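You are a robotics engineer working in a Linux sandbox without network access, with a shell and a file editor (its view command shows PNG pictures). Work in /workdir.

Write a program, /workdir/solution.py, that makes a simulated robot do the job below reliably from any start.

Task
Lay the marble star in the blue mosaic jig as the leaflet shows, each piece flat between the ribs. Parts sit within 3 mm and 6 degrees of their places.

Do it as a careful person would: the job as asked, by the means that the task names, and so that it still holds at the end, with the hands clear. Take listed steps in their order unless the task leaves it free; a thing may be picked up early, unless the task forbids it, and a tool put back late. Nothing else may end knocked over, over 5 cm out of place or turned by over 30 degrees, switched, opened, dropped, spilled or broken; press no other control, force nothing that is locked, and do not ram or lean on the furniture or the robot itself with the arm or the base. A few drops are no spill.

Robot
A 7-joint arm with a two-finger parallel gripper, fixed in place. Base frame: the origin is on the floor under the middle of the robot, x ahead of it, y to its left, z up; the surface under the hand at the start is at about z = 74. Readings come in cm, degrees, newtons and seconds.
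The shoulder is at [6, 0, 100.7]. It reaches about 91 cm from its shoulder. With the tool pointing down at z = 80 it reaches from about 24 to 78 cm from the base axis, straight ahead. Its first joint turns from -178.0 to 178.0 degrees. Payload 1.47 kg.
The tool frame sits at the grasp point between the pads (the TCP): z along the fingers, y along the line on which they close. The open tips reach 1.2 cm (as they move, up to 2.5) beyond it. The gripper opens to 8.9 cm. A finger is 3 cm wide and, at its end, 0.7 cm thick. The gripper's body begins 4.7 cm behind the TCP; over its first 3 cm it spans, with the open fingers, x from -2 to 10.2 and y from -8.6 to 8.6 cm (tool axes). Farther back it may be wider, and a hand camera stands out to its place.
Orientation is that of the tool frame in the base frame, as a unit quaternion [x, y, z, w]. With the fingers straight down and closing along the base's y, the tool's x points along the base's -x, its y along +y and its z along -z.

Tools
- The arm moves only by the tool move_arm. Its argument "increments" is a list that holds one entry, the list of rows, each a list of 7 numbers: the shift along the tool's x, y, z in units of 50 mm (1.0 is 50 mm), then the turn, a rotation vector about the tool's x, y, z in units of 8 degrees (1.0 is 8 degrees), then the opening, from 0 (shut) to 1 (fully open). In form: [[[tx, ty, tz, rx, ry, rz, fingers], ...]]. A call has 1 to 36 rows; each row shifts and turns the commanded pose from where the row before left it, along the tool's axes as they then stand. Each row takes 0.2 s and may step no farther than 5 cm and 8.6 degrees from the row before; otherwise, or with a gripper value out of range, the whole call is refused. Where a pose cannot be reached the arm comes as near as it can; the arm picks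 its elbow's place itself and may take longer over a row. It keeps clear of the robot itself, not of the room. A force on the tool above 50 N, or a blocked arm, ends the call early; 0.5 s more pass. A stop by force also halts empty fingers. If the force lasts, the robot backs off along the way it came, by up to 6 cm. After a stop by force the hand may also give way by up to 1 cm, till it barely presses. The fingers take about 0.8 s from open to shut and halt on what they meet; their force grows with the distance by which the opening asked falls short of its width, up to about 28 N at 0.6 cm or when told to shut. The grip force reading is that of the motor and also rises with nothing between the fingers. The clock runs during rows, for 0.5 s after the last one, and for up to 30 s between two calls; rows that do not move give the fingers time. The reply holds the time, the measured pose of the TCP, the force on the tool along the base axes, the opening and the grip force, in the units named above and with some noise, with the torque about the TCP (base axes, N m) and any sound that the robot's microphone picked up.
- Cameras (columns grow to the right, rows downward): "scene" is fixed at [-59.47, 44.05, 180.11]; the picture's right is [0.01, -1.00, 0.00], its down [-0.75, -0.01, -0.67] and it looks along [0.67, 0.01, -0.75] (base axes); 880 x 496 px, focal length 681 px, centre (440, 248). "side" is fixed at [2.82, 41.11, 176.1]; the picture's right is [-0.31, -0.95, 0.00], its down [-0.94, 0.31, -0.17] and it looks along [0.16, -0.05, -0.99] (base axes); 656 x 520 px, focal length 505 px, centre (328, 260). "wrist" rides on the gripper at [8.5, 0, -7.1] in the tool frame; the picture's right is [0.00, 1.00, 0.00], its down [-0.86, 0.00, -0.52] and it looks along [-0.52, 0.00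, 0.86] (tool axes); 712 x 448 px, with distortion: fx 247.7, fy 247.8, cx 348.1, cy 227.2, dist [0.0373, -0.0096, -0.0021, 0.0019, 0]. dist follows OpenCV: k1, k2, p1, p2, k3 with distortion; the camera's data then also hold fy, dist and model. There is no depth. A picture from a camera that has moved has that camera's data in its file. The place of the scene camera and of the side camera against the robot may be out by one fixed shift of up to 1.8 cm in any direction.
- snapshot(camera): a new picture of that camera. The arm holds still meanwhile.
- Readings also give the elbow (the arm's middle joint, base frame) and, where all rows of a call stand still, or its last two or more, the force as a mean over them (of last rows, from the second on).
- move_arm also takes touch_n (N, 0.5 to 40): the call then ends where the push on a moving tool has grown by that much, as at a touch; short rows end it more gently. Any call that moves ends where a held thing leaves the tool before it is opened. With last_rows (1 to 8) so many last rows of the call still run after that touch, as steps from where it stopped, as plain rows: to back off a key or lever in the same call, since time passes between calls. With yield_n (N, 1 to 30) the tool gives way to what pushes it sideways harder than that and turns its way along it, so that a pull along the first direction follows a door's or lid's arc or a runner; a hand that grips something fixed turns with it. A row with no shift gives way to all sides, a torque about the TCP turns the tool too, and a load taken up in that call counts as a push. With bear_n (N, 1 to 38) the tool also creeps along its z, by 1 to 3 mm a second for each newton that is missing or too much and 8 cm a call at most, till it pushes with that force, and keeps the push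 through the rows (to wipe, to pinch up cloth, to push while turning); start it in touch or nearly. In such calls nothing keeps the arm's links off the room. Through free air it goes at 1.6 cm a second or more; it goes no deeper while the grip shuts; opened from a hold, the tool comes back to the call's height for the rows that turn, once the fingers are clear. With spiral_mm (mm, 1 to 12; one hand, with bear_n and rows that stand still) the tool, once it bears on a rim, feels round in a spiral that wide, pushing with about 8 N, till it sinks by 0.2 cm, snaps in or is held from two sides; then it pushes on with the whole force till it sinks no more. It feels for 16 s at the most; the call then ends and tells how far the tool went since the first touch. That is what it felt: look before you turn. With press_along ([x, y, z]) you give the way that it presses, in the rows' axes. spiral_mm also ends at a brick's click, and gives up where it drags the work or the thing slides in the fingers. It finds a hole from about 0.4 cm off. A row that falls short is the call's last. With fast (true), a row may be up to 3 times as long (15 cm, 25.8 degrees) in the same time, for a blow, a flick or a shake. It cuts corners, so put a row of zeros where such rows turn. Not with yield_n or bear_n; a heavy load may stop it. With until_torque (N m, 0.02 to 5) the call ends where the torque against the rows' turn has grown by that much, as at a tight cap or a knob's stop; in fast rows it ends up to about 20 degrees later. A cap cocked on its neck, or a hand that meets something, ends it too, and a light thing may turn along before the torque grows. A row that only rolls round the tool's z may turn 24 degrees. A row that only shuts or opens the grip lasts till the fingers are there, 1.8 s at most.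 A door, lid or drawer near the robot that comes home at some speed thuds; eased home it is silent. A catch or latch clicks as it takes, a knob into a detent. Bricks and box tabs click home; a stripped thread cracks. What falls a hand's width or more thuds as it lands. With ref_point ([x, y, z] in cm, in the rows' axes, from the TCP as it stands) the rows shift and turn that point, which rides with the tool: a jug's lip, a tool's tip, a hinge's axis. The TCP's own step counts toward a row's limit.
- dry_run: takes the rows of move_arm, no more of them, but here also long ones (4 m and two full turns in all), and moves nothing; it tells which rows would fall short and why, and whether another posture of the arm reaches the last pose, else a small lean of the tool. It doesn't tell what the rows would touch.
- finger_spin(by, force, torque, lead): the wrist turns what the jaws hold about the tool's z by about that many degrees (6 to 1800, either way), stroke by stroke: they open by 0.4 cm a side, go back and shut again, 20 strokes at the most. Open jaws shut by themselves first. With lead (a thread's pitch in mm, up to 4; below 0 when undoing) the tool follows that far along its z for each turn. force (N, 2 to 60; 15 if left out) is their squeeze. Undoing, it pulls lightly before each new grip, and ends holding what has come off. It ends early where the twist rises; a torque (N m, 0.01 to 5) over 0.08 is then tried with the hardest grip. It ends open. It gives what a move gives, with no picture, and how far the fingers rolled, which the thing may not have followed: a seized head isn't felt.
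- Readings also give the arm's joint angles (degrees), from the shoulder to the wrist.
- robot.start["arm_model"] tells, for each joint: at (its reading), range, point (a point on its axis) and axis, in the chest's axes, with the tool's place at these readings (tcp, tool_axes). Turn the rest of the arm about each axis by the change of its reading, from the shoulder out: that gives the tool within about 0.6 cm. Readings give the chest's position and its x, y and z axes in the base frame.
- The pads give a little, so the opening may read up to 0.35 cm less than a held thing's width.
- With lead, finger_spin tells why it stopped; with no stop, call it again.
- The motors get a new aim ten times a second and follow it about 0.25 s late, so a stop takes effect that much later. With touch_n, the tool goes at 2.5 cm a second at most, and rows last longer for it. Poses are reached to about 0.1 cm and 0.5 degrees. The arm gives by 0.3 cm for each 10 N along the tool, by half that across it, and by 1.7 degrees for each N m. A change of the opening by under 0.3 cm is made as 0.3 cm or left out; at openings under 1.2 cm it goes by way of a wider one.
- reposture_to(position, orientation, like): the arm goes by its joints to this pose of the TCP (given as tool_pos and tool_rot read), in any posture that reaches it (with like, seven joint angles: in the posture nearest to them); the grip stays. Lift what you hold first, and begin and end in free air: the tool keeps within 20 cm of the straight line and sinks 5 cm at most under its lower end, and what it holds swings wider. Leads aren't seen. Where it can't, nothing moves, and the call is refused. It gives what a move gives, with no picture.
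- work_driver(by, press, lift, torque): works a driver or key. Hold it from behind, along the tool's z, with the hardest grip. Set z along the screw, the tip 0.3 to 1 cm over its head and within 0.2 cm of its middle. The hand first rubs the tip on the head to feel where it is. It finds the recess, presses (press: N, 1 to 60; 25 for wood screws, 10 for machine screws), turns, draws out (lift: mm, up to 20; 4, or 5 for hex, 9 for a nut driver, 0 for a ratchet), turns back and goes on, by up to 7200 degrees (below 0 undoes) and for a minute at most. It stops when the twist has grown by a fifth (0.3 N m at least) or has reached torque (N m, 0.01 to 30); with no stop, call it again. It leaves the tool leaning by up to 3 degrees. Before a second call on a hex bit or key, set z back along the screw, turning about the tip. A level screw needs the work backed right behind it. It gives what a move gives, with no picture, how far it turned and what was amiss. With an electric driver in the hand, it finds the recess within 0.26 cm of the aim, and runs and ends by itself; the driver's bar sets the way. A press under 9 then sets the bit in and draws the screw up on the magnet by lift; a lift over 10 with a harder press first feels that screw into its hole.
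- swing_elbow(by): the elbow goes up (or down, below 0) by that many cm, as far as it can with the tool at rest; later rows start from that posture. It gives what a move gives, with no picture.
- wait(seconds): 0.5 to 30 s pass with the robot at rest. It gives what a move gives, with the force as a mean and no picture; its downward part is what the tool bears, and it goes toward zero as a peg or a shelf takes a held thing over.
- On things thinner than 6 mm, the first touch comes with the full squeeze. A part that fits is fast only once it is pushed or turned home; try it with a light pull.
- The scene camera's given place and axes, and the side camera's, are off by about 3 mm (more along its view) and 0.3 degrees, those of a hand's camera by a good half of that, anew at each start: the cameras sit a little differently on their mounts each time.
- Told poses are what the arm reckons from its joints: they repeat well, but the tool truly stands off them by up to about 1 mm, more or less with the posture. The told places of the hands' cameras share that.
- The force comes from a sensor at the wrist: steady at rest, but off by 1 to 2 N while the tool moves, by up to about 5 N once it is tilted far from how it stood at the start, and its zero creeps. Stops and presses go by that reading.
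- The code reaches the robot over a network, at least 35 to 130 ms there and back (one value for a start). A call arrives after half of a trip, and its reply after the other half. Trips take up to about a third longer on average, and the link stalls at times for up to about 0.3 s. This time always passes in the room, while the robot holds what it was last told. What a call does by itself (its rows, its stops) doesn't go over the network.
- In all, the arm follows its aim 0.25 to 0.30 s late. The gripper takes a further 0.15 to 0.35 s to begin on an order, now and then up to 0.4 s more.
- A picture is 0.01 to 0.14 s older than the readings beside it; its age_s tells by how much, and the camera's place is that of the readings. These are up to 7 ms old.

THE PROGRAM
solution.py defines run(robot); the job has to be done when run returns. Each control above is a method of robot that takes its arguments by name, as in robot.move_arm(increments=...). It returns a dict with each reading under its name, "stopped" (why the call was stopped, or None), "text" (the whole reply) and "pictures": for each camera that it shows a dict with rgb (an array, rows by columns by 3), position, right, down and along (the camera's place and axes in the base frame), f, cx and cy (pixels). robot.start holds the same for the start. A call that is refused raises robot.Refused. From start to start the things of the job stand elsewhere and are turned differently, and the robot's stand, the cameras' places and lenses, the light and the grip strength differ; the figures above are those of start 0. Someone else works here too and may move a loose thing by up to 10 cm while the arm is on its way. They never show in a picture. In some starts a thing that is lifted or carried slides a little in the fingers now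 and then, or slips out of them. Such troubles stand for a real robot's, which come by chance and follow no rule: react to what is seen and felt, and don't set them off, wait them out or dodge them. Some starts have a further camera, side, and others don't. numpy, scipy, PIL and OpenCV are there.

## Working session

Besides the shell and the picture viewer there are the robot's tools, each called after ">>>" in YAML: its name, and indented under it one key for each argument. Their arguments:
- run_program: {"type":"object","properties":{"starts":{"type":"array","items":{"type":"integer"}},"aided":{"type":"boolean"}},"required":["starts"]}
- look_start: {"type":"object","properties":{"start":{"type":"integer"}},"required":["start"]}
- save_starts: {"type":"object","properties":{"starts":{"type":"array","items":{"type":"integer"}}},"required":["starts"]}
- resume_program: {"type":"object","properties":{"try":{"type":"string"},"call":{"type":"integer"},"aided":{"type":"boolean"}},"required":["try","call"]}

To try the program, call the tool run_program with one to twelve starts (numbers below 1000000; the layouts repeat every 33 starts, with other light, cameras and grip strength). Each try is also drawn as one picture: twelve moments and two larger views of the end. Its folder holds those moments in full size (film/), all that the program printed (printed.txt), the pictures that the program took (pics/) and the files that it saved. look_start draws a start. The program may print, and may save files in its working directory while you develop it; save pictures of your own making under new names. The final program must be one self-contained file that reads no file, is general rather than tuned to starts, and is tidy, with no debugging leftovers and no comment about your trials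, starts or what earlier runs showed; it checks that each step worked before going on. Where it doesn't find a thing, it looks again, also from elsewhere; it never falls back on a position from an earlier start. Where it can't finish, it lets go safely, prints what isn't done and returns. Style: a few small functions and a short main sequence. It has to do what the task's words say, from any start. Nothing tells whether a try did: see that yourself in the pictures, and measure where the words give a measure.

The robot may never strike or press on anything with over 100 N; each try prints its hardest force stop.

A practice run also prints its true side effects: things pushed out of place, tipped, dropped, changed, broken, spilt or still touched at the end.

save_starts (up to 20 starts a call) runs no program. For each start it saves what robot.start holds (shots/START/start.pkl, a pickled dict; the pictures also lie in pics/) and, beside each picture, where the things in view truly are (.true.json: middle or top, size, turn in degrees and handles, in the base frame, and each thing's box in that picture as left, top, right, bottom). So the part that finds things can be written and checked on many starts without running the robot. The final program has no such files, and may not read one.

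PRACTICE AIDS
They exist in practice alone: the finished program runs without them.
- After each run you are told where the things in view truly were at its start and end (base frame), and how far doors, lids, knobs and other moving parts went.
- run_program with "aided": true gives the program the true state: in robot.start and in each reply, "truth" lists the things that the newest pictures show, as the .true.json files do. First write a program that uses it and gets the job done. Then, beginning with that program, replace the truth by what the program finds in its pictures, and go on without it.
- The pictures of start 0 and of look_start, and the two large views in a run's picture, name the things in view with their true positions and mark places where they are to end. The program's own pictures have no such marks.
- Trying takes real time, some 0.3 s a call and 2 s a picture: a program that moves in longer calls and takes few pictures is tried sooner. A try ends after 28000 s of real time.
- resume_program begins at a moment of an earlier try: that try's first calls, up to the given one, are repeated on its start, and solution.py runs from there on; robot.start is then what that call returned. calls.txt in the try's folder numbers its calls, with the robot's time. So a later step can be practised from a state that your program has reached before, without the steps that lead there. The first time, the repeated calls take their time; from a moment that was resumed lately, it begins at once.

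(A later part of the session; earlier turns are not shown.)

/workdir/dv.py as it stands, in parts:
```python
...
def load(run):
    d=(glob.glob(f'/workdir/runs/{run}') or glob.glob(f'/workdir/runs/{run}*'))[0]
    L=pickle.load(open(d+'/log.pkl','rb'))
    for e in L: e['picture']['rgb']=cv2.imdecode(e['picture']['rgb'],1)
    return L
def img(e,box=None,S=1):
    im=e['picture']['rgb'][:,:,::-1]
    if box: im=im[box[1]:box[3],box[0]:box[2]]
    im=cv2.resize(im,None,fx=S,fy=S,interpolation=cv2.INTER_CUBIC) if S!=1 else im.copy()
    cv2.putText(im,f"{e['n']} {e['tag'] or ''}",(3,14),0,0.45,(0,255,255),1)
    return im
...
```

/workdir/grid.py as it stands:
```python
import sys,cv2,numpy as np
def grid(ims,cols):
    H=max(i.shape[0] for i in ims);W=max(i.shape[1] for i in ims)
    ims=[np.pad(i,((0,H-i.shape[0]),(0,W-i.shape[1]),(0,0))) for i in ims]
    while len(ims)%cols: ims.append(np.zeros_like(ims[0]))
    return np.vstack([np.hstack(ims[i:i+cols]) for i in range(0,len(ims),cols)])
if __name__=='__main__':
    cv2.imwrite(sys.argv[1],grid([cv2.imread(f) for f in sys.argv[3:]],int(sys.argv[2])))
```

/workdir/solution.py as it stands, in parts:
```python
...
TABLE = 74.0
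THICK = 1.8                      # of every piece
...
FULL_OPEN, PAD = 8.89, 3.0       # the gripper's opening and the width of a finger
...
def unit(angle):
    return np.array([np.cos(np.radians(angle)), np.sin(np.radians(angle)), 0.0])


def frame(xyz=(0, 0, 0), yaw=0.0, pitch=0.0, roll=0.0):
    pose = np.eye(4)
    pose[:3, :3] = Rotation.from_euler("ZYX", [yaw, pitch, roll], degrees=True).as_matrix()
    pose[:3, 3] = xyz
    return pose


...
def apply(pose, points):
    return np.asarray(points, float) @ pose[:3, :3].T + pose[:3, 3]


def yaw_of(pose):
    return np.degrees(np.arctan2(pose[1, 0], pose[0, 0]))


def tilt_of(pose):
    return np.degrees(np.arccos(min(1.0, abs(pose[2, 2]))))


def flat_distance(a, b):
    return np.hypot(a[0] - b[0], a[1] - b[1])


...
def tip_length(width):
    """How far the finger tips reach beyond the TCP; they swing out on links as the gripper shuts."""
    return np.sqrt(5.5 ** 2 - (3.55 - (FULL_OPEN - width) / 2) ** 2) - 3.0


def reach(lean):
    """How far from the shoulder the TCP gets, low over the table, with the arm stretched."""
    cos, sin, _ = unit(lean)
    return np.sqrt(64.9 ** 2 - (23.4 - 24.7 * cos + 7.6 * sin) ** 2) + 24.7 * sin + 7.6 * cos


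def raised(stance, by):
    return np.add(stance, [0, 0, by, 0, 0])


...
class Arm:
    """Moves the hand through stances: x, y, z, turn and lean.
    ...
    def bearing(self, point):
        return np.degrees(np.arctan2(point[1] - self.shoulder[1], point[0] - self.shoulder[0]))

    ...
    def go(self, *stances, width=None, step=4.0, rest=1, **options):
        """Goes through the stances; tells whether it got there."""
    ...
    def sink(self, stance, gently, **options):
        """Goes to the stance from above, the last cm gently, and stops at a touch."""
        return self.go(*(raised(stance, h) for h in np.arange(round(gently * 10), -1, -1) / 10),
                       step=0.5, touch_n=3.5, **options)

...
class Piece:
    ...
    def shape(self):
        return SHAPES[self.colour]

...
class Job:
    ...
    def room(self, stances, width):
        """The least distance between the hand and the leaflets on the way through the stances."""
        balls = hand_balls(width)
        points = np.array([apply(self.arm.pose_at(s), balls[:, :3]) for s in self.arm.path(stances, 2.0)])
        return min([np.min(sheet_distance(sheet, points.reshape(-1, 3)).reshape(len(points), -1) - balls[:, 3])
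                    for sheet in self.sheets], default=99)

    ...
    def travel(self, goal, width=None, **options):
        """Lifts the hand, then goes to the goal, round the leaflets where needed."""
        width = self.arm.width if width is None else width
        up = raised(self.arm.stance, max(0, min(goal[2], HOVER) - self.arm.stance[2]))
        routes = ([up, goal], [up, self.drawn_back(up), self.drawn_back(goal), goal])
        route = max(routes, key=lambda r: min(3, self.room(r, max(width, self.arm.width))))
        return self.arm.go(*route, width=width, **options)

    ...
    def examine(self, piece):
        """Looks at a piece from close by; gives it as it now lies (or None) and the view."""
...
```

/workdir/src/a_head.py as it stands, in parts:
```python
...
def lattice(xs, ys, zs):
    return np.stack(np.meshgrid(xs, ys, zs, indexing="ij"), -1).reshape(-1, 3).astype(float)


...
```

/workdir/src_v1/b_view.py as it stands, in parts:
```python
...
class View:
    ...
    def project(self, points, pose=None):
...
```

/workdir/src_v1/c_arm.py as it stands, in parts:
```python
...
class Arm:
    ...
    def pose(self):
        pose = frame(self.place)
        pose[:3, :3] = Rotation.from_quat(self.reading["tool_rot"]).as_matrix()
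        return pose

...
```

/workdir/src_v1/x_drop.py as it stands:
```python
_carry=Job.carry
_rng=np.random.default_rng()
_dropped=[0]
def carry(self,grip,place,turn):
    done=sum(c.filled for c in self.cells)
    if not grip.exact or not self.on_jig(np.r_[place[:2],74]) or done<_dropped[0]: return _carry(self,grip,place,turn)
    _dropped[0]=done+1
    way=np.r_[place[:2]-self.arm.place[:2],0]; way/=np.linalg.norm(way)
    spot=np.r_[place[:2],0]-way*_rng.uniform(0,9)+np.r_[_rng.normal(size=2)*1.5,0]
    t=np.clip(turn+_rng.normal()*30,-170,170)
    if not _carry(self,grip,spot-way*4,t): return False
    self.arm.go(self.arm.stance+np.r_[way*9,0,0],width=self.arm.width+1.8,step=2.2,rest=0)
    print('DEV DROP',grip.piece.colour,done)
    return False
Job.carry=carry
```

```bash
cd /workdir && sed -n 330,580p src/e_job.py; cat src/z_dev.py; cat build.sh; cat ed.py; cat tt.py dv.py
```

```text
    def free_way(self, middle, start, length):
        """The shift of a raking stance toward the robot that has most bare table and room ahead of it."""
        ways = []
        for way in self.arm.bearing(middle) + 180 + np.array([0, 15, -15, 30, -30]):
            lane = apply(frame([*middle[:2], TABLE], way), lattice(np.arange(3, length + 4), np.arange(-3, 4), [0]))
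            shift = np.r_[length * unit(way), 0, 0]
            room = self.room([start + shift / 2, start + shift], 2.0)
            ways.append((min(2, room) + 4 * self.bare(lane).mean() - 0.03 * len(ways), shift))
        return max(ways, key=lambda way: way[0])[1]

    def take(self, grip):
        """Makes the grip; tells whether the piece is held, else leaves it."""
        arm = self.arm
        self.travel(raised(grip.stance, 2.5 + grip.depth), grip.opening)
        if not arm.sink(grip.stance, 0.4):
            arm.go(raised(arm.stance, 0.1))
        grip.depth -= arm.place[2] - grip.stance[2]
        if grip.depth > 0.18:
            arm.grip(max(0, grip.pinch.width - (0.8 if grip.exact else 1.3 + tilt_of(grip.piece.pose) / 10)))
            print("DEV grip", arm.opening, arm.reading["gripper_force"], arm.reading["contact_force"], "depth", round(grip.depth, 2))
            if self.check_grip(grip):
                return True
        print("DEV take failed", round(grip.depth, 2))
        self.blocked.append(arm.pose)
        arm.grip(grip.opening)
        arm.go(raised(arm.stance, 4))
        return False

    def check_grip(self, grip):
        """Sees how the piece sits in the shut fingers; tells whether it is held as planned."""
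        tool, piece, heading = self.tool(), grip.piece, grip.pinch.heading
        grip.local = np.linalg.inv(tool) @ piece.pose
        if not self.holds() or not grip.exact:
            return self.holds()
        guess = tool @ frame(grip.local[:3, 3] * [1, 0, 1], roll=180) @ frame(yaw=-heading)
        pose, sides = fit_piece([self.look()], piece.shape, guess, HELD, heading)
        print("DEV check", (np.linalg.inv(tool) @ pose)[:3, 3], round(grip.local[0, 3], 2), sides)
        grip.local = np.linalg.inv(tool) @ pose
        return agreement(sides, 0.9) > 0.4 and abs(self.arm.opening - grip.pinch.width) < 0.35

    # ------------------------------------------------------------ laying it

    def crowded(self, colour):
        """Whether the cells of this colour have laid neighbours; the first ring has none."""
        return colour != RINGS[0][0] or any(cell.filled for cell in self.cells[4:])

    def tool(self):
        return frame([0, 0, -self.sag]) @ self.arm.pose

    def holds(self):
        return self.arm.opening > self.arm.width + 0.35

    def sight(self, grip):
        """The held piece's pose from a new picture, or None where it doesn't sit as it should."""
        view, guess = self.look(), self.tool() @ grip.local
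        fits = [(*fit_piece([view], grip.piece.shape, frame([0, 0, -slid]) @ guess, CARRIED, grip.pinch.heading), slid)
                for slid in SLIDES]
        pose, sides, _ = max(fits, key=lambda fit: agreement(fit[1], 0.9) - 0.1 * (fit[2] > 0)
                             - 2 * abs(fit[0][2, 3] + fit[2] - guess[2, 3]))
        print("DEV sight", (np.linalg.inv(self.arm.pose) @ pose)[:3, 3] - (np.linalg.inv(self.arm.pose) @ guess)[:3, 3], "tilt", round(tilt_of(pose), 1), sides)
        return pose if agreement(sides, 0.9) > 0.25 and tilt_of(pose) < 4 and pose[2, 3] < guess[2, 3] + 0.2 else None

    def carry(self, grip, goal):
        """Brings the held piece over a stance, low but clear of all others; tells whether it is still held."""
        z = self.sag + apply(grip.local, grip.piece.shape.body)[:, 2].max() + SEATED + (0.9 if grip.exact else 2.0)
        self.arm.go(np.r_[self.arm.stance[:2], z, self.arm.stance[3:]], step=1.5)
        return self.holds() and self.travel(np.r_[goal[:2], z, goal[3:]], step=3.0) and self.holds()

    def lower(self, grip, cell):
        """Lines the held piece up with the cell and lowers it; tells whether it got down."""
        arm = self.arm
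        for _ in range(3):
            pose, over = self.sight(grip), arm.stance
            if pose is None:
                return False
            swing = frame(yaw=wrap(yaw_of(cell.pose) - yaw_of(pose), grip.piece.shape.period))
            place = cell.place + apply(swing, arm.place - pose[:3, 3])
            if self.crowded(cell.colour):
                place[2] = max(place[2], self.height(SEATED, grip.pinch.width))
            stance = np.r_[place + [0, 0, 0.07], over[3], 0]
            stance[3] += wrap(yaw_of(swing @ arm.pose) - yaw_of(arm.pose_at(stance)))
            arm.go(np.r_[stance[:2], over[2], stance[3:]])
            arm.sink(stance, 0.4)
            print("DEV lower", arm.place - stance[:3], arm.reading["stopped"])
            if not self.holds():
                return False
            if arm.place[2] < stance[2] + 0.15:
                return True
            arm.go(over, step=1.0)
        return False

    def let_go(self):
        self.arm.go(width=self.arm.opening + 0.6, rest=3)
        self.arm.go(self.arm.stance - np.r_[3 * self.arm.pose[:3, 2], 0, 0], step=1.5)

    def square_up(self, cell):
        """Pushes a piece off a rib: the fingers shut on what stands out over its neighbours, from each side in turn."""
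        shape = cell.shape
        for normal in shape.normals[:3 if shape is TRIANGLE else 2]:
            low, high = (shape.corners @ normal).min(), (shape.corners @ normal).max()
            side = cell.pose @ frame(normal * (low + high) / 2, np.degrees(np.arctan2(normal[1], normal[0])) + 90)
            stance = np.r_[side[:2, 3], self.height(SEATED + 0.05, high - low), self.nearest_turn(side, 180), 0]
            self.travel(raised(stance, 2.5), high - low + 1.6)
            if self.arm.sink(stance, 0.4):
                self.arm.grip(high - low - 0.8)
                self.arm.grip(high - low + 1.0)

    def settle(self, cell):
        """Feels whether the piece lies flat in the cell, and helps it off a rib."""
        for tries in range(3):
            above = self.feel(cell.pose @ frame(cell.shape.middle))
            print("DEV feel", cell.colour, round(above, 3))
            if not 0.12 < above < 0.8 or tries == 2:
                break
            self.square_up(cell)
        cell.filled, cell.disturbed = -0.25 < above <= 0.12, False
        self.sag += 0.3 * above * cell.filled
        return cell.filled

    def free_spot(self, nearest):
        """The place on the table, that far from the shoulder at least, with most bare room round it."""
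        grid = level_grid(self.jig[:2, 3], 35, 0.5)
        points = np.c_[grid.reshape(-1, 2), np.full(len(grid) ** 2, TABLE)]
        room = 0.5 * cv2.distanceTransform(np.pad(np.uint8(self.bare(points).reshape(len(grid), -1)), 1), cv2.DIST_L2, 5)
        out = flat_distance(points.T, self.arm.shoulder)
        usable = (out > nearest) & (out < GRIP_REACH - 4)
        for sheet in self.sheets:
            usable &= sheet_distance(sheet, points) > 9
        score = np.minimum(room[1:-1, 1:-1].ravel(), 6.5) - flat_distance(points.T, self.arm.place) / 40
        return points[np.argmax(score - 99 * ~usable)]

    def put_back(self, grip):
        """Sets a piece that isn't held exactly down flat on a free spot, to be taken anew."""
        arm = self.arm
        on_edge = tilt_of(grip.piece.pose) > 15 and abs(arm.opening - THICK) < 0.3
        spot = self.free_spot(48 if on_edge else 28)
        if on_edge:
            stances = [np.r_[spot[:2], TABLE + 3 + self.sag, turn, TIPPING] for turn in np.copysign(90, grip.local[1, 2]) * np.r_[1, -1]]
        else:
            stances = [np.r_[spot[:2], self.height(TABLE + 0.3, arm.opening), turn, 0] for turn in (arm.stance[3], 150, -150)]
        stance = max(stances, key=lambda s: min(4, self.room([s], arm.opening + 0.6)))
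        stance[:2] -= apply(arm.pose_at(stance) @ grip.local, grip.piece.shape.centre)[:2] - spot[:2]
        print("DEV putback", spot, on_edge)
        if self.carry(grip, stance):
            arm.sink(stance, 2.0)
            self.let_go()

    def cell_under(self, piece):
        """The empty cell that the piece lies in or all but in, if any."""
        for cell in self.empty(piece.colour):
            off = np.linalg.inv(cell.pose) @ piece.pose
            if np.linalg.norm(off[:3, 3]) < 0.7 and abs(wrap(yaw_of(off), piece.shape.period)) < 10:
                return cell
        return None

    def bring(self, grip):
        """Takes the held piece to a cell, or else to a free spot; gives where to look for it if it isn't laid."""
        piece, back = grip.piece, np.zeros(3)
        _, cell, turn = self.best_cell(piece, grip.pinch.heading, self.arm.stance[3])
        if grip.exact and self.carry(grip, np.r_[cell.place, turn, 0]) and self.lower(grip, cell):
            self.let_go()
            return None if self.settle(cell) else Piece(piece.colour, cell.pose, 1.0)
        if self.holds():
            self.put_back(grip)
        else:
            back = (piece.place - self.arm.place) / max(1, flat_distance(piece.place, self.arm.place) / 5)
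        pose = self.tool() @ grip.local
        print("DEV stray", pose[:2, 3] + back[:2])
        return Piece(piece.colour, frame([*(pose[:2, 3] + back[:2]), SEATED], yaw_of(pose)), 1.0)

    def lay(self, sought):
        """One try at laying a piece; gives where to look for it next, if anywhere."""
        piece, view = self.examine(sought)
        if piece is None:
            if sought.score > 0.75:
                self.lost.append(Piece(sought.colour, sought.pose, 0.6))
                self.survey()
            return None
        for cell in self.cells:
            cell.disturbed |= cell.filled and not piece.on_table and flat_distance(cell.place, piece.place) < 7
        if (cell := self.cell_under(piece)) and self.settle(cell):
            return None
        if cell:
            piece, view = self.examine(piece)
        grip = piece and self.best_grip(piece, view)
        print("DEV plan", grip and (grip.pinch.heading, grip.pinch.middle[:2], round(grip.depth, 2), round(grip.cost, 2), grip.exact))
        if not grip:
            return self.rake(piece) if piece and not self.on_jig(piece.place) else piece
        if not self.take(grip):
            return piece
        if piece.on_table:
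            self.spare.append(piece)
        return self.bring(grip)

    def lay_all(self, colour):
        """Fills the empty cells of one colour, looking round again where no piece of it is known."""
        while self.empty(colour):
            pieces = [p for p in self.loose if p.colour == colour]
            self.tries[colour] += 1
            if self.tries[colour] > MAX_TRIES or not pieces and self.surveys >= MAX_SURVEYS:
                raise Stuck(f"a {colour} {SHAPES[colour].name} could not be " + ("laid" if pieces else "found"))
            self.arm.straighten()
            if pieces:
                piece = max(pieces, key=lambda p: min(p.score, 0.6) + 0.05 * (not p.on_table)
                            - flat_distance(p.place, self.jig[:3, 3]) / 1000)
                self.loose.remove(piece)
                self.loose += filter(None, [self.lay(piece)])
            else:
                self.survey()

    def inspect(self):
        """Looks whether the laid pieces are still in their cells, and feels those that it isn't sure of."""
        first = np.clip(self.arm.stance[3], -90, 90)
        views = [self.look_from(self.by_jig(0, 0, 17, turn)) for turn in (first, first - np.copysign(120, first))]
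        for cell in self.cells:
            face = max(face_share(view, cell.colour, cell.pose) or 0 for view in views)
            if cell.filled and (face < 0.85 or cell.disturbed):
                print("DEV inspect", cell.colour, round(face, 2))
                self.settle(cell)

    def retire(self):
        """Sets down what the hand may still hold and takes the hand clear."""
        arm = self.arm
        if self.holds():
            arm.sink(np.r_[arm.stance[:2], self.height(TABLE + 0.4, arm.opening), arm.stance[3:]], 2.0)
            self.let_go()
        self.travel(np.r_[(arm.shoulder + 45 * unit(arm.bearing(arm.place)))[:2], TABLE + 30, arm.stance[3], 0], arm.width)
        arm.grip(FULL_OPEN)


def run(robot):
    job = Job(robot)
    try:
        job.find_jig()
        job.survey()
        job.feel_floor()
        while colours := [colour for colour in SHAPES if job.empty(colour)]:
            job.lay_all(colours[0])
            job.inspect()
    except (Stuck, robot.Refused) as trouble:
        print("Stopped:", trouble)
    job.retire()
    missing = [f"{len(job.empty(c))} {c} {SHAPES[c].name}(s)" for c in SHAPES if job.empty(c)]
    print("Not laid: " + ", ".join(missing) if missing else "The star is laid.")

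import pickle as _pickle, time as _time, sys as _sys
np.set_printoptions(precision=2,suppress=True,linewidth=200,legacy='1.25') if int(np.__version__[0])>1 else np.set_printoptions(precision=2,suppress=True,linewidth=200)
class _Spy:
    def __init__(s, robot):
        s.r=robot; s.start=robot.start; s.Refused=robot.Refused; s.log=[]; s.last=robot.start; s.n=0
    def __getattr__(s, name):
        f=getattr(s.r,name)
        def call(**kw):
            r=f(**kw); s.n+=1
            fr=_sys._getframe(1); names=[]
            while fr and fr.f_code.co_name!='run':
                if fr.f_code.co_name not in('go','look','look_from','<listcomp>','<genexpr>','lay','lay_all'): names.append(fr.f_code.co_name)
                fr=fr.f_back
            tag='/'.join(names[::-1])
            if name=='snapshot':
                p=dict(r['pictures'][kw['camera']]); p['rgb']=cv2.imencode('.png',np.asarray(p['rgb']))[1]
                s.log.append(dict(n=s.n,tag=tag,camera=kw['camera'],picture=p,truth=r.get('truth'),reading={k:v for k,v in s.last.items() if k not in('pictures','truth','text','arm_model')}))
                if hasattr(s,'job'): s.log[-1]['job']=dict(jig=s.job.jig,camera=s.job.arm.camera,sag=s.job.sag,sheets=s.job.sheets,filled=[c.filled for c in s.job.cells])
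            elif 'tool_pos' in r:
                s.last=r
                s.calls.write(f"{s.n} {tag} {r['clock']} {r['tool_pos']} w{r['gripper_width']} g{r['gripper_force']} F{r['contact_force']} {np.round(r['joint angles']).astype(int)} {r['stopped'] or ''} {[l for l in r['text'].splitlines() if 'sound' in l or 'hear' in l or 'short' in l] or ''}\n"); s.calls.flush()
            return r
        return call
_run=run
_init=Job.__init__
def _init2(self,robot): _init(self,robot); robot.job=self
Job.__init__=_init2
def run(robot):
    global SPY
    SPY=_Spy(robot); SPY.calls=open('moves.txt','w'); t=_time.time()
    import builtins
    out=open('out.txt','w')
    globals()['print']=lambda *a,**k: (builtins.print(f'[{SPY.n}]',*a,**k,file=out),out.flush())
    try: _run(SPY)
    finally:
        _pickle.dump(SPY.log,open('log.pkl','wb')); SPY.calls.close(); print('real s',round(_time.time()-t),'cpu',round(_time.process_time()))
#!/bin/bash
# build.sh main-part [dev]
cd /workdir; cat src/a_head.py src/b_view.py src/c_arm.py src/d_pieces.py $(ls src/[e-w]_*.py 2>/dev/null) $@ > solution.py
def sub(f,a,b,n=1):
    s=open(f).read(); assert s.count(a)>=1,(f,a); assert n==0 or s.count(a)==n,(f,a,s.count(a)); open(f,'w').write(s.replace(a,b))
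def between(f,a,b,new):
    s=open(f).read(); i=s.index(a); j=s.index(b,i) if b else len(s); open(f,'w').write(s[:i]+new+s[j:])
A='src/a_head.py'; B='src/b_view.py'; C='src/c_arm.py'; D='src/d_pieces.py'; E='src/e_job.py'
from t_det2 import *
def view(e):
    j=e['job']; v=View(e['picture'],tool(e['reading'])@j['camera']); hide_hand(v,tool(e['reading']),e['reading']['gripper_width'])
    for s in j['sheets']: v.hide(sheet_points(s))
    return v
def nearest(e,col=None):
    T=tool(e['reading']); return min((t for t in e['truth'] if col is None or t['name'].startswith(col)),key=lambda t:np.linalg.norm(np.array(t['centre'])-T[:3,3]))
def crop(e,v,sh,P,S=4,half=(60,85),m=None,P2=None):
    c=v.project(P[:3,3]-[0,0,.5]).astype(int); o=np.maximum(c-half,0); im=img(e,(*o,*(o+2*np.array(half))),S)
    for Q,cols in ((P,((0,255,255),(255,255,0))),(P2,((255,0,255),(255,0,255)))):
      if Q is None: continue
      for dz,col in zip((0,THICK),cols):
        for a,s in zip(sh.corners,sh.sides):
            for u in (v.project(apply(Q,a+np.linspace(0,1,10)[:,None]*s-[0,0,dz]))-o+.5)*S: cv2.circle(im,(int(u[0]),int(u[1])),1,col,-1)
    if m is not None:
        for r in m:
            u=(r[3:5]-o+.5)*S; cv2.circle(im,(int(u[0]),int(u[1])),3,(0,0,255) if r[7]>0 else (255,0,255),-1)
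    return im
def crops(run,ns,S=3,cols=4,feet=True,**k):
    E={e['n']:e for e in load(run)}; ims=[]
    for n in ns:
        e=E[n]; v=view(e); t=nearest(e); P=tpose(t); print(n,t['name'],(np.linalg.inv(tool(e['reading']))@P)[:3,3],t['tilt'])
        ims.append(crop(e,v,tshape(t),P,S,m=match_piece(v,tshape(t),P,3,feet),**k))
    cv2.imwrite('v/a.png',grid(ims,cols))
import pickle,cv2,numpy as np,glob,importlib,sys,os
from grid import grid
np.set_printoptions(precision=2,suppress=True,linewidth=200)
def load(run):
    d=(glob.glob(f'/workdir/runs/{run}') or glob.glob(f'/workdir/runs/{run}*'))[0]
    L=pickle.load(open(d+'/log.pkl','rb'))
    for e in L: e['picture']['rgb']=cv2.imdecode(e['picture']['rgb'],1)
    return L
def img(e,box=None,S=1):
    im=e['picture']['rgb'][:,:,::-1]
    if box: im=im[box[1]:box[3],box[0]:box[2]]
    im=cv2.resize(im,None,fx=S,fy=S,interpolation=cv2.INTER_CUBIC) if S!=1 else im.copy()
    cv2.putText(im,f"{e['n']} {e['tag'] or ''}",(3,14),0,0.45,(0,255,255),1)
    return im
def show(run,ns,cols=3,box=None,S=1,out='v/a.png'):
    L={e['n']:e for e in load(run)}
    cv2.imwrite(out,grid([img(L[n],box,S) for n in ns],cols))
```

```bash
cd /workdir && grep -n "sheets" runs/016_start30/out.txt runs/016_start55/out.txt; python -c "
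from dv import *
for r,n in (('016_start30',255),('016_start55',317)):
    L=load(r+'/'); print([ (e['n'],e['tag']) for e in L if abs(e['n']-n)<4])
L1={e['n']:e for e in load('016_start30/')}; L2={e['n']:e for e in load('016_start55/')}
print([(t['name'],np.round(t['centre'],1),t.get('size'),t.get('turn')) for t in L1[255]['truth']])
print([(t['name'],np.round(t['centre'],1),t.get('size'),t.get('turn')) for t in L2[317]['truth']])
cv2.imwrite('v/a.png',grid([img(L1[255]),img(L2[317])],2))
"; ls runs/016_start30 runs/016_start30/pics | head -30
```

```text
runs/016_start30/out.txt:3:[22] DEV sheets [array([61.7, 52. , 46.8]), array([98. , 14.5, 44.8]), array([-0.7, 97.4, 54.8])]
runs/016_start55/out.txt:3:[19] DEV sheets [array([51.7, 64.8, 49.8]), array([94. , 17.6, 43.8])]
[(255, 'examine'), (257, 'examine')]
[(317, 'examine'), (319, 'examine')]
[('green marble diamond', array([47.7, 40.5, 75.7]), [8.9, 3.7, 1.8], None), ('red marble diamond', array([38.4, 40.4, 75.7]), [8.9, 3.7, 1.8], None), ('green marble diamond', array([45. , 47. , 75.7]), [8.9, 3.7, 1.8], None), ('red marble diamond', array([41.2, 47. , 75.7]), [8.9, 3.7, 1.8], None), ('green marble diamond', array([38.5, 44.2, 75.7]), [8.9, 3.7, 1.8], None), ('red marble diamond', array([44.9, 37.8, 75.7]), [8.9, 3.7, 1.8], None), ('green marble diamond', array([41.2, 37.7, 75.7]), [8.9, 3.7, 1.8], None), ('red marble diamond', array([47.6, 44.2, 75.7]), [8.9, 3.7, 1.8], None), ('white marble triangle', array([48.3, 37.2, 75.7]), [3.3, 6.7, 1.8], None), ('white marble triangle', array([37.9, 37.2, 75.7]), [3.3, 6.7, 1.8], None), ('white marble triangle', array([48.2, 47.7, 75.7]), [3.3, 6.7, 1.8], None), ('white marble triangle', array([70.2, 37.5, 74.9]), [3.3, 6.7, 1.8], None), ('black marble square', array([17.8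, 43.8, 74.9]), [5.0, 5.0, 1.8], None), ('black marble square', array([44.2, 15.9, 74.9]), [5.0, 5.0, 1.8], None), ('black marble square', array([24.9, 65.9, 74.9]), [5.0, 5.0, 1.8], None), ('black marble square', array([65.8, 33.8, 74.9]), [5.0, 5.0, 1.8], None)]
[('green marble diamond', array([35. , 47.8, 75.7]), [8.9, 3.7, 1.8], None), ('red marble diamond', array([44.2, 47.8, 75.7]), [8.9, 3.7, 1.8], None), ('green marble diamond', array([41.5, 50.5, 75.7]), [8.9, 3.7, 1.8], None), ('red marble diamond', array([41.4, 41.3, 75.7]), [8.9, 3.7, 1.8], None), ('green marble diamond', array([44.2, 44. , 75.7]), [8.9, 3.7, 1.8], None), ('red marble diamond', array([34.9, 43.9, 75.7]), [8.9, 3.7, 1.8], None), ('green marble diamond', array([37.6, 41.3, 75.7]), [8.9, 3.7, 1.8], None), ('red marble diamond', array([37.7, 50.5, 75.7]), [8.9, 3.7, 1.8], None), ('white marble triangle', array([34.4, 51.1, 75.7]), [3.3, 6.7, 1.8], None), ('white marble triangle', array([44.8, 51.1, 75.7]), [3.3, 6.7, 1.8], None), ('white marble triangle', array([34.3, 40.6, 75.7]), [3.3, 6.7, 1.8], None), ('white marble triangle', array([44.7, 40.7, 75.7]), [3.3, 6.7, 1.8], None), ('black marble square', array([39.6, 55.2, 75.7]), [5.0, 5.0, 1.8], None), ('black marble square', array([48.7, 45.9, 75.7]), [5.0, 5.0, 1.8], None), ('black marble square', array([30.3, 45.9, 75.7]), [5.0, 5.0, 1.8], None), ('black marble square', array([72.4, 49.5, 74.9]), [5.0, 5.0, 1.8], None)]
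runs/016_start30:
calls.txt
film
film.png
log.pkl
moves.txt
out.txt
pics
printed.txt
solution.py

runs/016_start30/pics:
000_scene.json
000_scene.png
000_side.json
000_side.png
000_wrist.json
000_wrist.png
001_scene.json
001_scene.png
002_wrist.json
002_wrist.png
004_wrist.json
004_wrist.png
007_wrist.json
007_wrist.png
009_wrist.json
009_wrist.png
011_wrist.json
011_wrist.png
```

View /workdir/v/a.png

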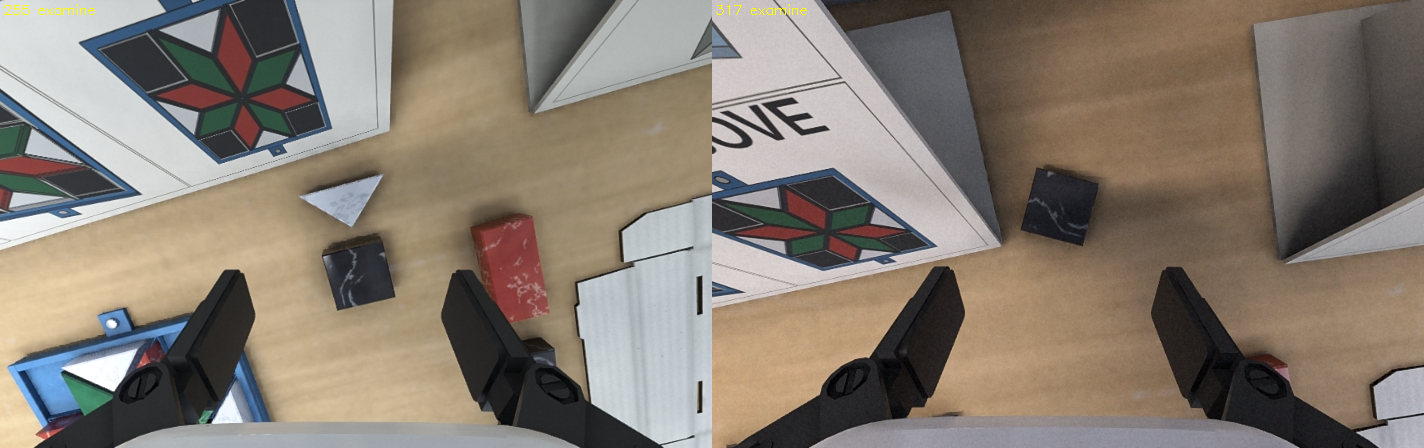

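```bash
cd /workdir && cat src/x_exp4.py src/x_exp3.py; cat src/x_drop.py; sed -n 250,262p runs/016_start30/calls.txt | cut -c1-200; sed -n 314,320p runs/016_start55/calls.txt | cut -c1-200; grep -h "DEV rake" runs/01[2-6]*/out.txt | awk '{print $7,$8,$9}' | sort | uniq -c | sort -rn | head -5; grep -h "DEV rake" runs/01[2-6]*/out.txt | sed 's/.*DEV rake//' | sort -u | wc -l
```

```text
def run(robot):
    arm = Arm(robot); np.set_printoptions(precision=3, suppress=True)
    def show(tag, r):
        p = r.get("pictures", {}).get("wrist"); keep = arm.reading
        if "tool_pos" in r: arm.reading = r
        print(tag, r.get("clock"), r.get("tool_pos"), r.get("tool_rot"), p and ((np.linalg.inv(arm.pose) @ View(p).pose)[:3, 3], Rotation.from_matrix((np.linalg.inv(arm.pose) @ View(p).pose)[:3, :3]).as_euler("xyz", degrees=True)))
    for st in ([45, 30, 88, 60, 0], [52, 38, 84, -30, 0], [52, 38, 81, -30, 0]):
        arm.go(st); show("move", arm.reading)
        for k in range(3): show("snap", robot.snapshot(camera="wrist"))
        show("wait", robot.wait(seconds=1)); show("snap", robot.snapshot(camera="wrist"))
        arm.go(rest=2); show("rest", arm.reading)

def run(robot):
    job = Job(robot); job.find_jig(); job.survey(); job.feel_floor(); arm = job.arm
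    piece = min((p for p in job.loose if p.colour == "red" and p.score > .6), key=lambda p: flat_distance(p.place, (33.4, 24.9)))
    piece, view = job.examine(piece); _, heading, st = job.grips(piece, view)[0]
    w = piece.shape.width; st = raised(st, DEEP - SHALLOW)
    job.travel(raised(st, 3.5), w + 1.4); arm.sink(st, 0.4)
    def rel(*ws):
        for x in ws: arm.go(width=w + x, rest=3)
    variants = dict(A=(0.92, -0.8, (0.6,)), B=(0.92, -0.8, (0.15,)), C=(0.92, -0.8, (-0.25, 0.1)), D=(0.92, -0.8, (3,)), E=(0.55, -0.8, (0.6,)))
    last = None
    for k in range(50):
        name = "ABCDE"[k % 5]; h, g, ws = variants[name]
        arm.grip(w + g); arm.go(raised(st, h), rest=2); rel(*ws); o = arm.opening; T = arm.pose
        arm.go(raised(st, 1.2), width=w + 1.6, rest=2); arm.go(st, rest=1)
        v = job.look(); piece.pose, sides = fit_piece([v], piece.shape, piece.pose)
        loc = (np.linalg.inv(T) @ piece.pose)[:3, 3]
        print("DEV drop", name, np.r_[loc[0] - (last if last is not None else loc[0]), loc[1], wrap(yaw_of(piece.pose) + heading - yaw_of(T)), o, agreement(sides, .9)]); last = loc[0]
_carry=Job.carry
_rng=np.random.default_rng()
_dropped=[0]
MAX_TRIES=45
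def carry(self,grip,goal):
    place,turn=goal[:3],goal[3]
    done=sum(c.filled for c in self.cells)
    if not grip.exact or not self.on_jig(np.r_[place[:2],74]) or done<_dropped[0]: return _carry(self,grip,goal)
    _dropped[0]=done+1
    way=np.r_[place[:2]-self.arm.place[:2],0]; way/=np.linalg.norm(way)
    spot=np.r_[place[:2],0]-way*_rng.uniform(0,9)+np.r_[_rng.normal(size=2)*1.5,0]
    t=np.clip(turn+_rng.normal()*30,-170,170)
    if not _carry(self,grip,np.r_[spot-way*4,t,0]): return False
    self.arm.go(self.arm.stance+np.r_[way*9,0,0],width=self.arm.width+1.8,step=2.2,rest=0)
    print('DEV DROP',grip.piece.colour,done)
    return False
Job.carry=carry
250 472.6 s move_arm
251 474.1 s move_arm
252 475.5 s move_arm
253 478.7 s move_arm
254 483.6 s move_arm
255 483.7 s snapshot
256 485.1 s move_arm
257 485.2 s snapshot
258 486.6 s move_arm
259 486.7 s snapshot
260 488.1 s move_arm
261 488.2 s snapshot
262 489.6 s move_arm
314 566.5 s move_arm
315 569.6 s move_arm
316 575.2 s move_arm
317 575.3 s snapshot
318 576.7 s move_arm
319 576.8 s snapshot
320 578.2 s move_arm
     47 0. 20. ]
     27 0. 60. ]
     11 0. 25. ]
      2 77.48 0. 20.
      1 77.41 0. 20.
91
```

```bash
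cd /workdir && cat > src/x_exp5.py <<'EOF'

def _restore(robot, run, n):
    import pickle
    e = [e for e in pickle.load(open(f'/workdir/runs/{run}/log.pkl','rb')) if e['n'] <= n][-1]
    return e
STATE = None
def run(robot):
    np.set_printoptions(precision=2, suppress=True)
    job = Job.__new__(Job); arm = job.arm = Arm.__new__(Arm)
    arm.robot, arm.reading = robot, robot.start
    arm.shoulder = np.array([6, 0, 100.7]); arm.camera = np.array(CAMERA); arm.width = FULL_OPEN; arm.aim = arm.pose
    lean = tilt_of(arm.pose); arm.stance = np.r_[arm.place, 0, lean]
    job.jig = np.array(JIG); job.sag = SAG; job.sheets = [np.array(s) for s in SHEETS]; job.loose = []; job.cells = []; job.blocked = []
    piece = Piece(COLOUR, frame([*WHERE, TABLE + THICK]), 1)
    def truth():
        t = min(arm.reading.get("truth") or robot.snapshot(camera="scene")["truth"], key=lambda t: flat_distance(t["centre"], piece.place))
        return t["name"], t["centre"], t.get("turn_deg", t.get("yaw"))
    for press, length in ((0.0, 3), (0.05, 3), (0.1, 3), (0.0, 3)):
        piece, view = job.examine(piece)
        middle = apply(piece.pose, piece.shape.middle); bearing = arm.bearing(middle)
        for lean in range(10, 61, 5):
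            tip = frame(yaw=bearing, pitch=-lean)[:3, :3] @ [-1.5, 0, -tip_length(0)]
            start = np.r_[middle - tip + [0, 0, job.sag], 0, lean]
            if flat_distance(start, arm.shoulder) < reach(lean) - 1: break
        shift = np.r_[-length * unit(bearing), 0, 0]
        print("piece", piece.place, yaw_of(piece.pose), "start", start, "room", job.room([start, start + shift], 0))
        job.travel(raised(start, 3), 0, rest=3)
        arm.sink(raised(start, -0.5), 1.0, rest=2)
        print(" touched", arm.place - start[:3], arm.reading["contact_force"], arm.reading["stopped"])
        arm.go(raised(arm.stance, -press), rest=3); print(" pressed", arm.place - start[:3], arm.reading["contact_force"])
        for k in range(3):
            arm.go(arm.stance + shift / 3, step=0.5, rest=0); print("  drag", arm.place - start[:3], arm.reading["contact_force"])
        arm.go(raised(arm.stance, 4))
        piece = Piece(piece.colour, frame(shift[:3]) @ piece.pose, 1)
    piece, view = job.examine(piece); print("piece", piece.place, yaw_of(piece.pose))
EOF
cat > mkexp.py <<'EOF'
import sys,subprocess
from dv import *
run,n,col,x,y=sys.argv[1],int(sys.argv[2]),sys.argv[3],float(sys.argv[4]),float(sys.argv[5])
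j=[e for e in load(run+'/') if e['n']<=n][-1]['job']
subprocess.run(['./build.sh',sys.argv[6]])
open('solution.py','a').write(f"\nCAMERA={j['camera'].tolist()}\nJIG={j['jig'].tolist()}\nSAG={float(j['sag'])}\nSHEETS={[s.tolist() for s in j['sheets']]}\nCOLOUR={col!r}\nWHERE=({x},{y})\n")
EOF
python mkexp.py 016_start55 317 black 72.4 49.5 src/x_exp5.py; tail -7 solution.py | cut -c1-150
```

```text
CAMERA=[[-0.002298045383115063, -0.8578572427634144, -0.5138829341647467, 8.28293217847862], [0.9999961351026003, -0.0027755535545538113, 0.0001615002
JIG=[[0.7102643239394709, -0.7039350752298156, 0.0, 39.56948244625626], [0.7039350752298156, 0.710264323939471, 0.0, 45.82006805578677], [0.0, 0.0, 0.
SAG=-0.05788859681595257
SHEETS=[[[0.5593985438442208, -0.76339004372598, 0.3229688998727455, 51.67726587140532], [0.6611151708628121, 0.6459377997454911, 0.3816950218629899, 
COLOUR='black'
WHERE=(72.4,49.5)
```

>>> resume_program:
  try: "016_start55"
  call: 316
  aided: true

```text
start 55: the program ran to its end; ended at 667 s after 54 calls; force stops 0; side effects: none; picture: runs/017_start55/film.png
truly, at the start (base frame, cm): green marble diamond middle [16.9, 44.8, 74.9], turned 37.0 degrees; red marble diamond middle [30.6, 57.8, 74.9], turned 59.0 degrees; green marble diamond middle [48.0, 34.1, 74.9], turned 43.0 degrees; red marble diamond middle [40.3, 65.5, 74.9], turned -80.0 degrees; green marble diamond middle [61.3, 46.2, 74.9], turned -33.0 degrees; red marble diamond middle [40.2, 24.0, 74.9], turned 47.0 degrees; green marble diamond middle [32.1, 26.7, 74.9], turned -126.0 degrees; red marble diamond middle [24.0, 38.7, 74.9], turned -82.0 degrees; white marble triangle middle [16.0, 55.6, 74.9], turned 116.0 degrees; white marble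 triangle middle [44.8, 14.8, 74.9], turned -8.0 degrees; white marble triangle middle [25.3, 72.5, 74.9], turned -113.0 degrees; white marble triangle middle [57.6, 38.6, 74.9], turned -38.0 degrees; black marble square middle [8.4, 48.3, 74.9], turned -45.0 degrees; black marble square middle [50.6, 24.1, 74.9], turned -52.0 degrees; black marble square middle [20.3, 63.3, 74.9], turned 139.0 degrees; black marble square middle [72.4, 49.5, 74.9], turned 22.0 degrees
truly, at the end (base frame, cm): green marble diamond middle [35.0, 47.8, 75.7], turned -23.0 degrees; red marble diamond middle [44.2, 47.8, 75.7], turned 23.0 degrees; green marble diamond middle [41.5, 50.5, 75.7], turned 67.0 degrees; red marble diamond middle [41.4, 41.3, 75.7], turned -67.0 degrees; green marble diamond middle [44.2, 44.0, 75.7], turned -23.0 degrees; red marble diamond middle [34.9, 43.9, 75.7], turned 22.0 degrees; green marble diamond middle [37.6, 41.3, 75.7], turned -113.0 degrees; red marble diamond middle [37.7, 50.5, 75.7], turned -67.0 degrees; white marble triangle middle [34.4, 51.1, 75.7], turned 136.0 degrees; white marble triangle middle [44.8, 51.1, 75.7], turned 45.0 degrees; white marble triangle middle [34.3, 40.6, 75.7], turned -135.0 degrees; white marble triangle middle [44.7, 40.7, 75.7], turned -45.0 degrees; black marble square middle [39.6, 55.2, 75.7], turned -45.0 degrees; black marble square middle [48.7, 45.9, 75.7], turned -45.0 degrees; black marble square middle [30.3, 45.9, 75.7], turned 135.0 degrees; black marble square middle [72.2, 49.4, 74.9], turned 22.0 degrees
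-0.05] [0.0, 0.3, 0.1]
  drag [-0.8  -0.63 -0.06] [0.0, -0.1, 0.0]
  drag [-1.65 -1.18 -0.05] [0.0, -0.3, 0.4]
  drag [-2.4  -1.81  0.01] [0.0, 0.1, -0.4]
DEV examine black [69.95 47.58 75.8 ] (array([72.38, 49.34, 75.8 ]), np.float64(22.7), 0, np.float64(0.84))
DEV examine black [72.38 49.34 75.8 ] (array([72.36, 49.38, 75.8 ]), np.float64(22.6), 0, np.float64(0.96))
piece [72.36 49.38 75.8 ] 22.639935395405843 start [72.23 49.28 78.59  0.   35.  ] room 2.4375596885271547
 touched [-0.02 -0.06 -0.06] [-0.4, -0.3, 1.0] stopped in row 14: the force on the tool changed by as much as was asked; the commanded pose now lies on the row's line, as far along as the tool got
 pressed [-0.01 -0.05 -0.06] [0.3, 0.1, 2.0]
  drag [-0.82 -0.58 -0.07] [0.6, 0.7, 2.8]
  drag [-1.59 -1.19 -0.05] [1.5, 1.0, 2.6]
  drag [-2.46 -1.83 -0.19] [0.1, 0.2, 0.0]
DEV examine black [69.95 47.59 75.8 ] (array([72.29, 49.33, 75.8 ]), np.float64(22.5), 0, np.float64(0.92))
DEV examine black [72.29 49.33 75.8 ] (array([72.27, 49.34, 75.8 ]), np.float64(22.7), 0, np.float64(0.96))
piece [72.27 49.34 75.8 ] 22.664528505399062 start [72.14 49.24 78.59  0.   35.  ] room 2.4519363090107076
 touched [ 0.03 -0.05 -0.06] [0.5, 0.2, 0.9] stopped in row 16: the force on the tool changed by as much as was asked; the commanded pose now lies on the row's line, as far along as the tool got
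 pressed [ 0.04 -0.05 -0.06] [0.2, 0.3, 2.2]
  drag [-0.75 -0.59 -0.06] [1.0, 1.4, 2.2]
  drag [-1.57 -1.19 -0.06] [1.6, 0.7, 1.9]
  drag [-2.37 -1.86 -0.2 ] [0.4, -0.1, 0.2]
DEV examine black [69.87 47.55 75.8 ] (array([72.25, 49.26, 75.8 ]), np.float64(22.3), 0, np.float64(0.89))
DEV examine black [72.25 49.26 75.8 ] (array([72.19, 49.28, 75.8 ]), np.float64(22.6), 0, np.float64(0.96))
piece [72.19 49.28 75.8 ] 22.593335576139573 start [72.06 49.18 78.59  0.   35.  ] room 2.4873389794610956
 touched [-0.09 -0.08 -0.06] [0.0, 0.1, 0.6] stopped in row 15: the force on the tool changed by as much as was asked; the commanded pose now lies on the row's line, as far along as the tool got
 pressed [-0.08 -0.06 -0.06] [0.3, -0.1, 0.1]
  drag [-0.86 -0.68 -0.05] [0.7, 0.3, -0.2]
  drag [-1.68 -1.26 -0.  ] [0.4, -0.1, -0.2]
  drag [-2.51 -1.85 -0.12] [0.6, 0.2, -0.1]
DEV examine black [69.79 47.49 75.8 ] (array([72.2 , 49.25, 75.8 ]), np.float64(22.3), 0, np.float64(0.88))
DEV examine black [72.2  49.25 75.8 ] (array([72.19, 49.25, 75.8 ]), np.float64(22.6), 0, np.float64(0.98))
piece [72.19 49.25 75.8 ] 22.556947558819324
```

```bash
cd /workdir && ./build.sh src/z_dev.py && cat t_det2.py | head -30; cat > t_sh.py <<'EOF'
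from tt import *
ims=[]
for r,n in (('016_start30',255),('016_start55',317),('016_start30',41),('016_start55',126)):
    e={e['n']:e for e in load(r+'/')}[n]; v=view(e); im=img(e)
    for s in e['job']['sheets']:
        pts=np.vstack([apply(s,lattice([0],np.linspace(-21,21,43),[0])),apply(s,lattice([0],[-21,21],np.arange(0,20)))])
        for p in pts:
            if (p-v.pose[:3,3])@v.pose[:3,2]>3:
                u=v.project(p); cv2.circle(im,(int(u[0]),int(u[1])),2,(255,0,255),-1)
    ims.append(im)
cv2.imwrite('v/a.png',grid(ims,2))
EOF
python t_sh.py; ls shots | tr '\n' ' '; ls shots/0 shots/0/pics; grep -h "DEV sheets" runs/*/out.txt | wc -l
```

```text
from t_det import *
PAL=np.uint8([(90,170,220),(255,100,0),(0,160,0),(0,0,255),(255,255,255),(140,140,140),(0,0,0),(255,0,255),(60,60,0)])
def tool(r):
    p=frame(r['tool_pos']); p[:3,:3]=Rotation.from_quat(r['tool_rot']).as_matrix(); return p
def lab(v): return PAL[np.where(v.clear,v.labels,8)]
def mask_on(im,v):
    cs=cv2.findContours(v.clear,cv2.RETR_LIST,1)[0]; cv2.drawContours(im,cs,-1,(0,255,255),1); return im
if __name__=='__main__':
    ims=[]
    for i in range(33):
        s=pickle.load(open(f'shots/{i}/start.pkl','rb')); T=json.load(open(f'shots/{i}/pics/000_scene.true.json'))['things']
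        c=np.load(f'v/j{i}.npy')[:2,3]
        v=View(s['pictures']['wrist']); hide_hand(v,tool(s),8.88); t0=time.time()
        G=spot_pieces([v],list(SHAPES),c,40)
        im=s['pictures']['wrist']['rgb'][:,:,::-1].copy(); o=[]
        for p in G:
            d=min(flat_distance(t['centre'],p.place) for t in T if t['name'].startswith(p.colour))
            o.append((d<0.8,round(float(p.score),2),p.colour[0]))
            draw(im,v,p.shape,p.pose,(0,255,0) if d<.8 else (0,0,255))
        vis=sum(likeness(v,t['name'].split()[0],tpose(t)) is not None for t in T)
        print(i,round(time.time()-t0,1),vis,sum(a for a,*_ in o),sorted(b for a,*b in o if a)[:3],sorted(b for a,*b in o if not a)[-3:])
        if i in(3,5): ims+=[mask_on(im,v),lab(v)]
    cv2.imwrite('v/a.png',grid(ims,2))
0 1 10 11 12 13 14 15 16 17 18 19 2 20 21 22 23 24 25 26 27 28 29 3 30 31 32 4 5 6 7 8 9 shots/0:
pics
start.pkl

shots/0/pics:
000_scene.json
000_scene.png
000_scene.true.json
000_side.json
000_side.png
000_side.true.json
000_wrist.json
000_wrist.png
000_wrist.true.json
47
```

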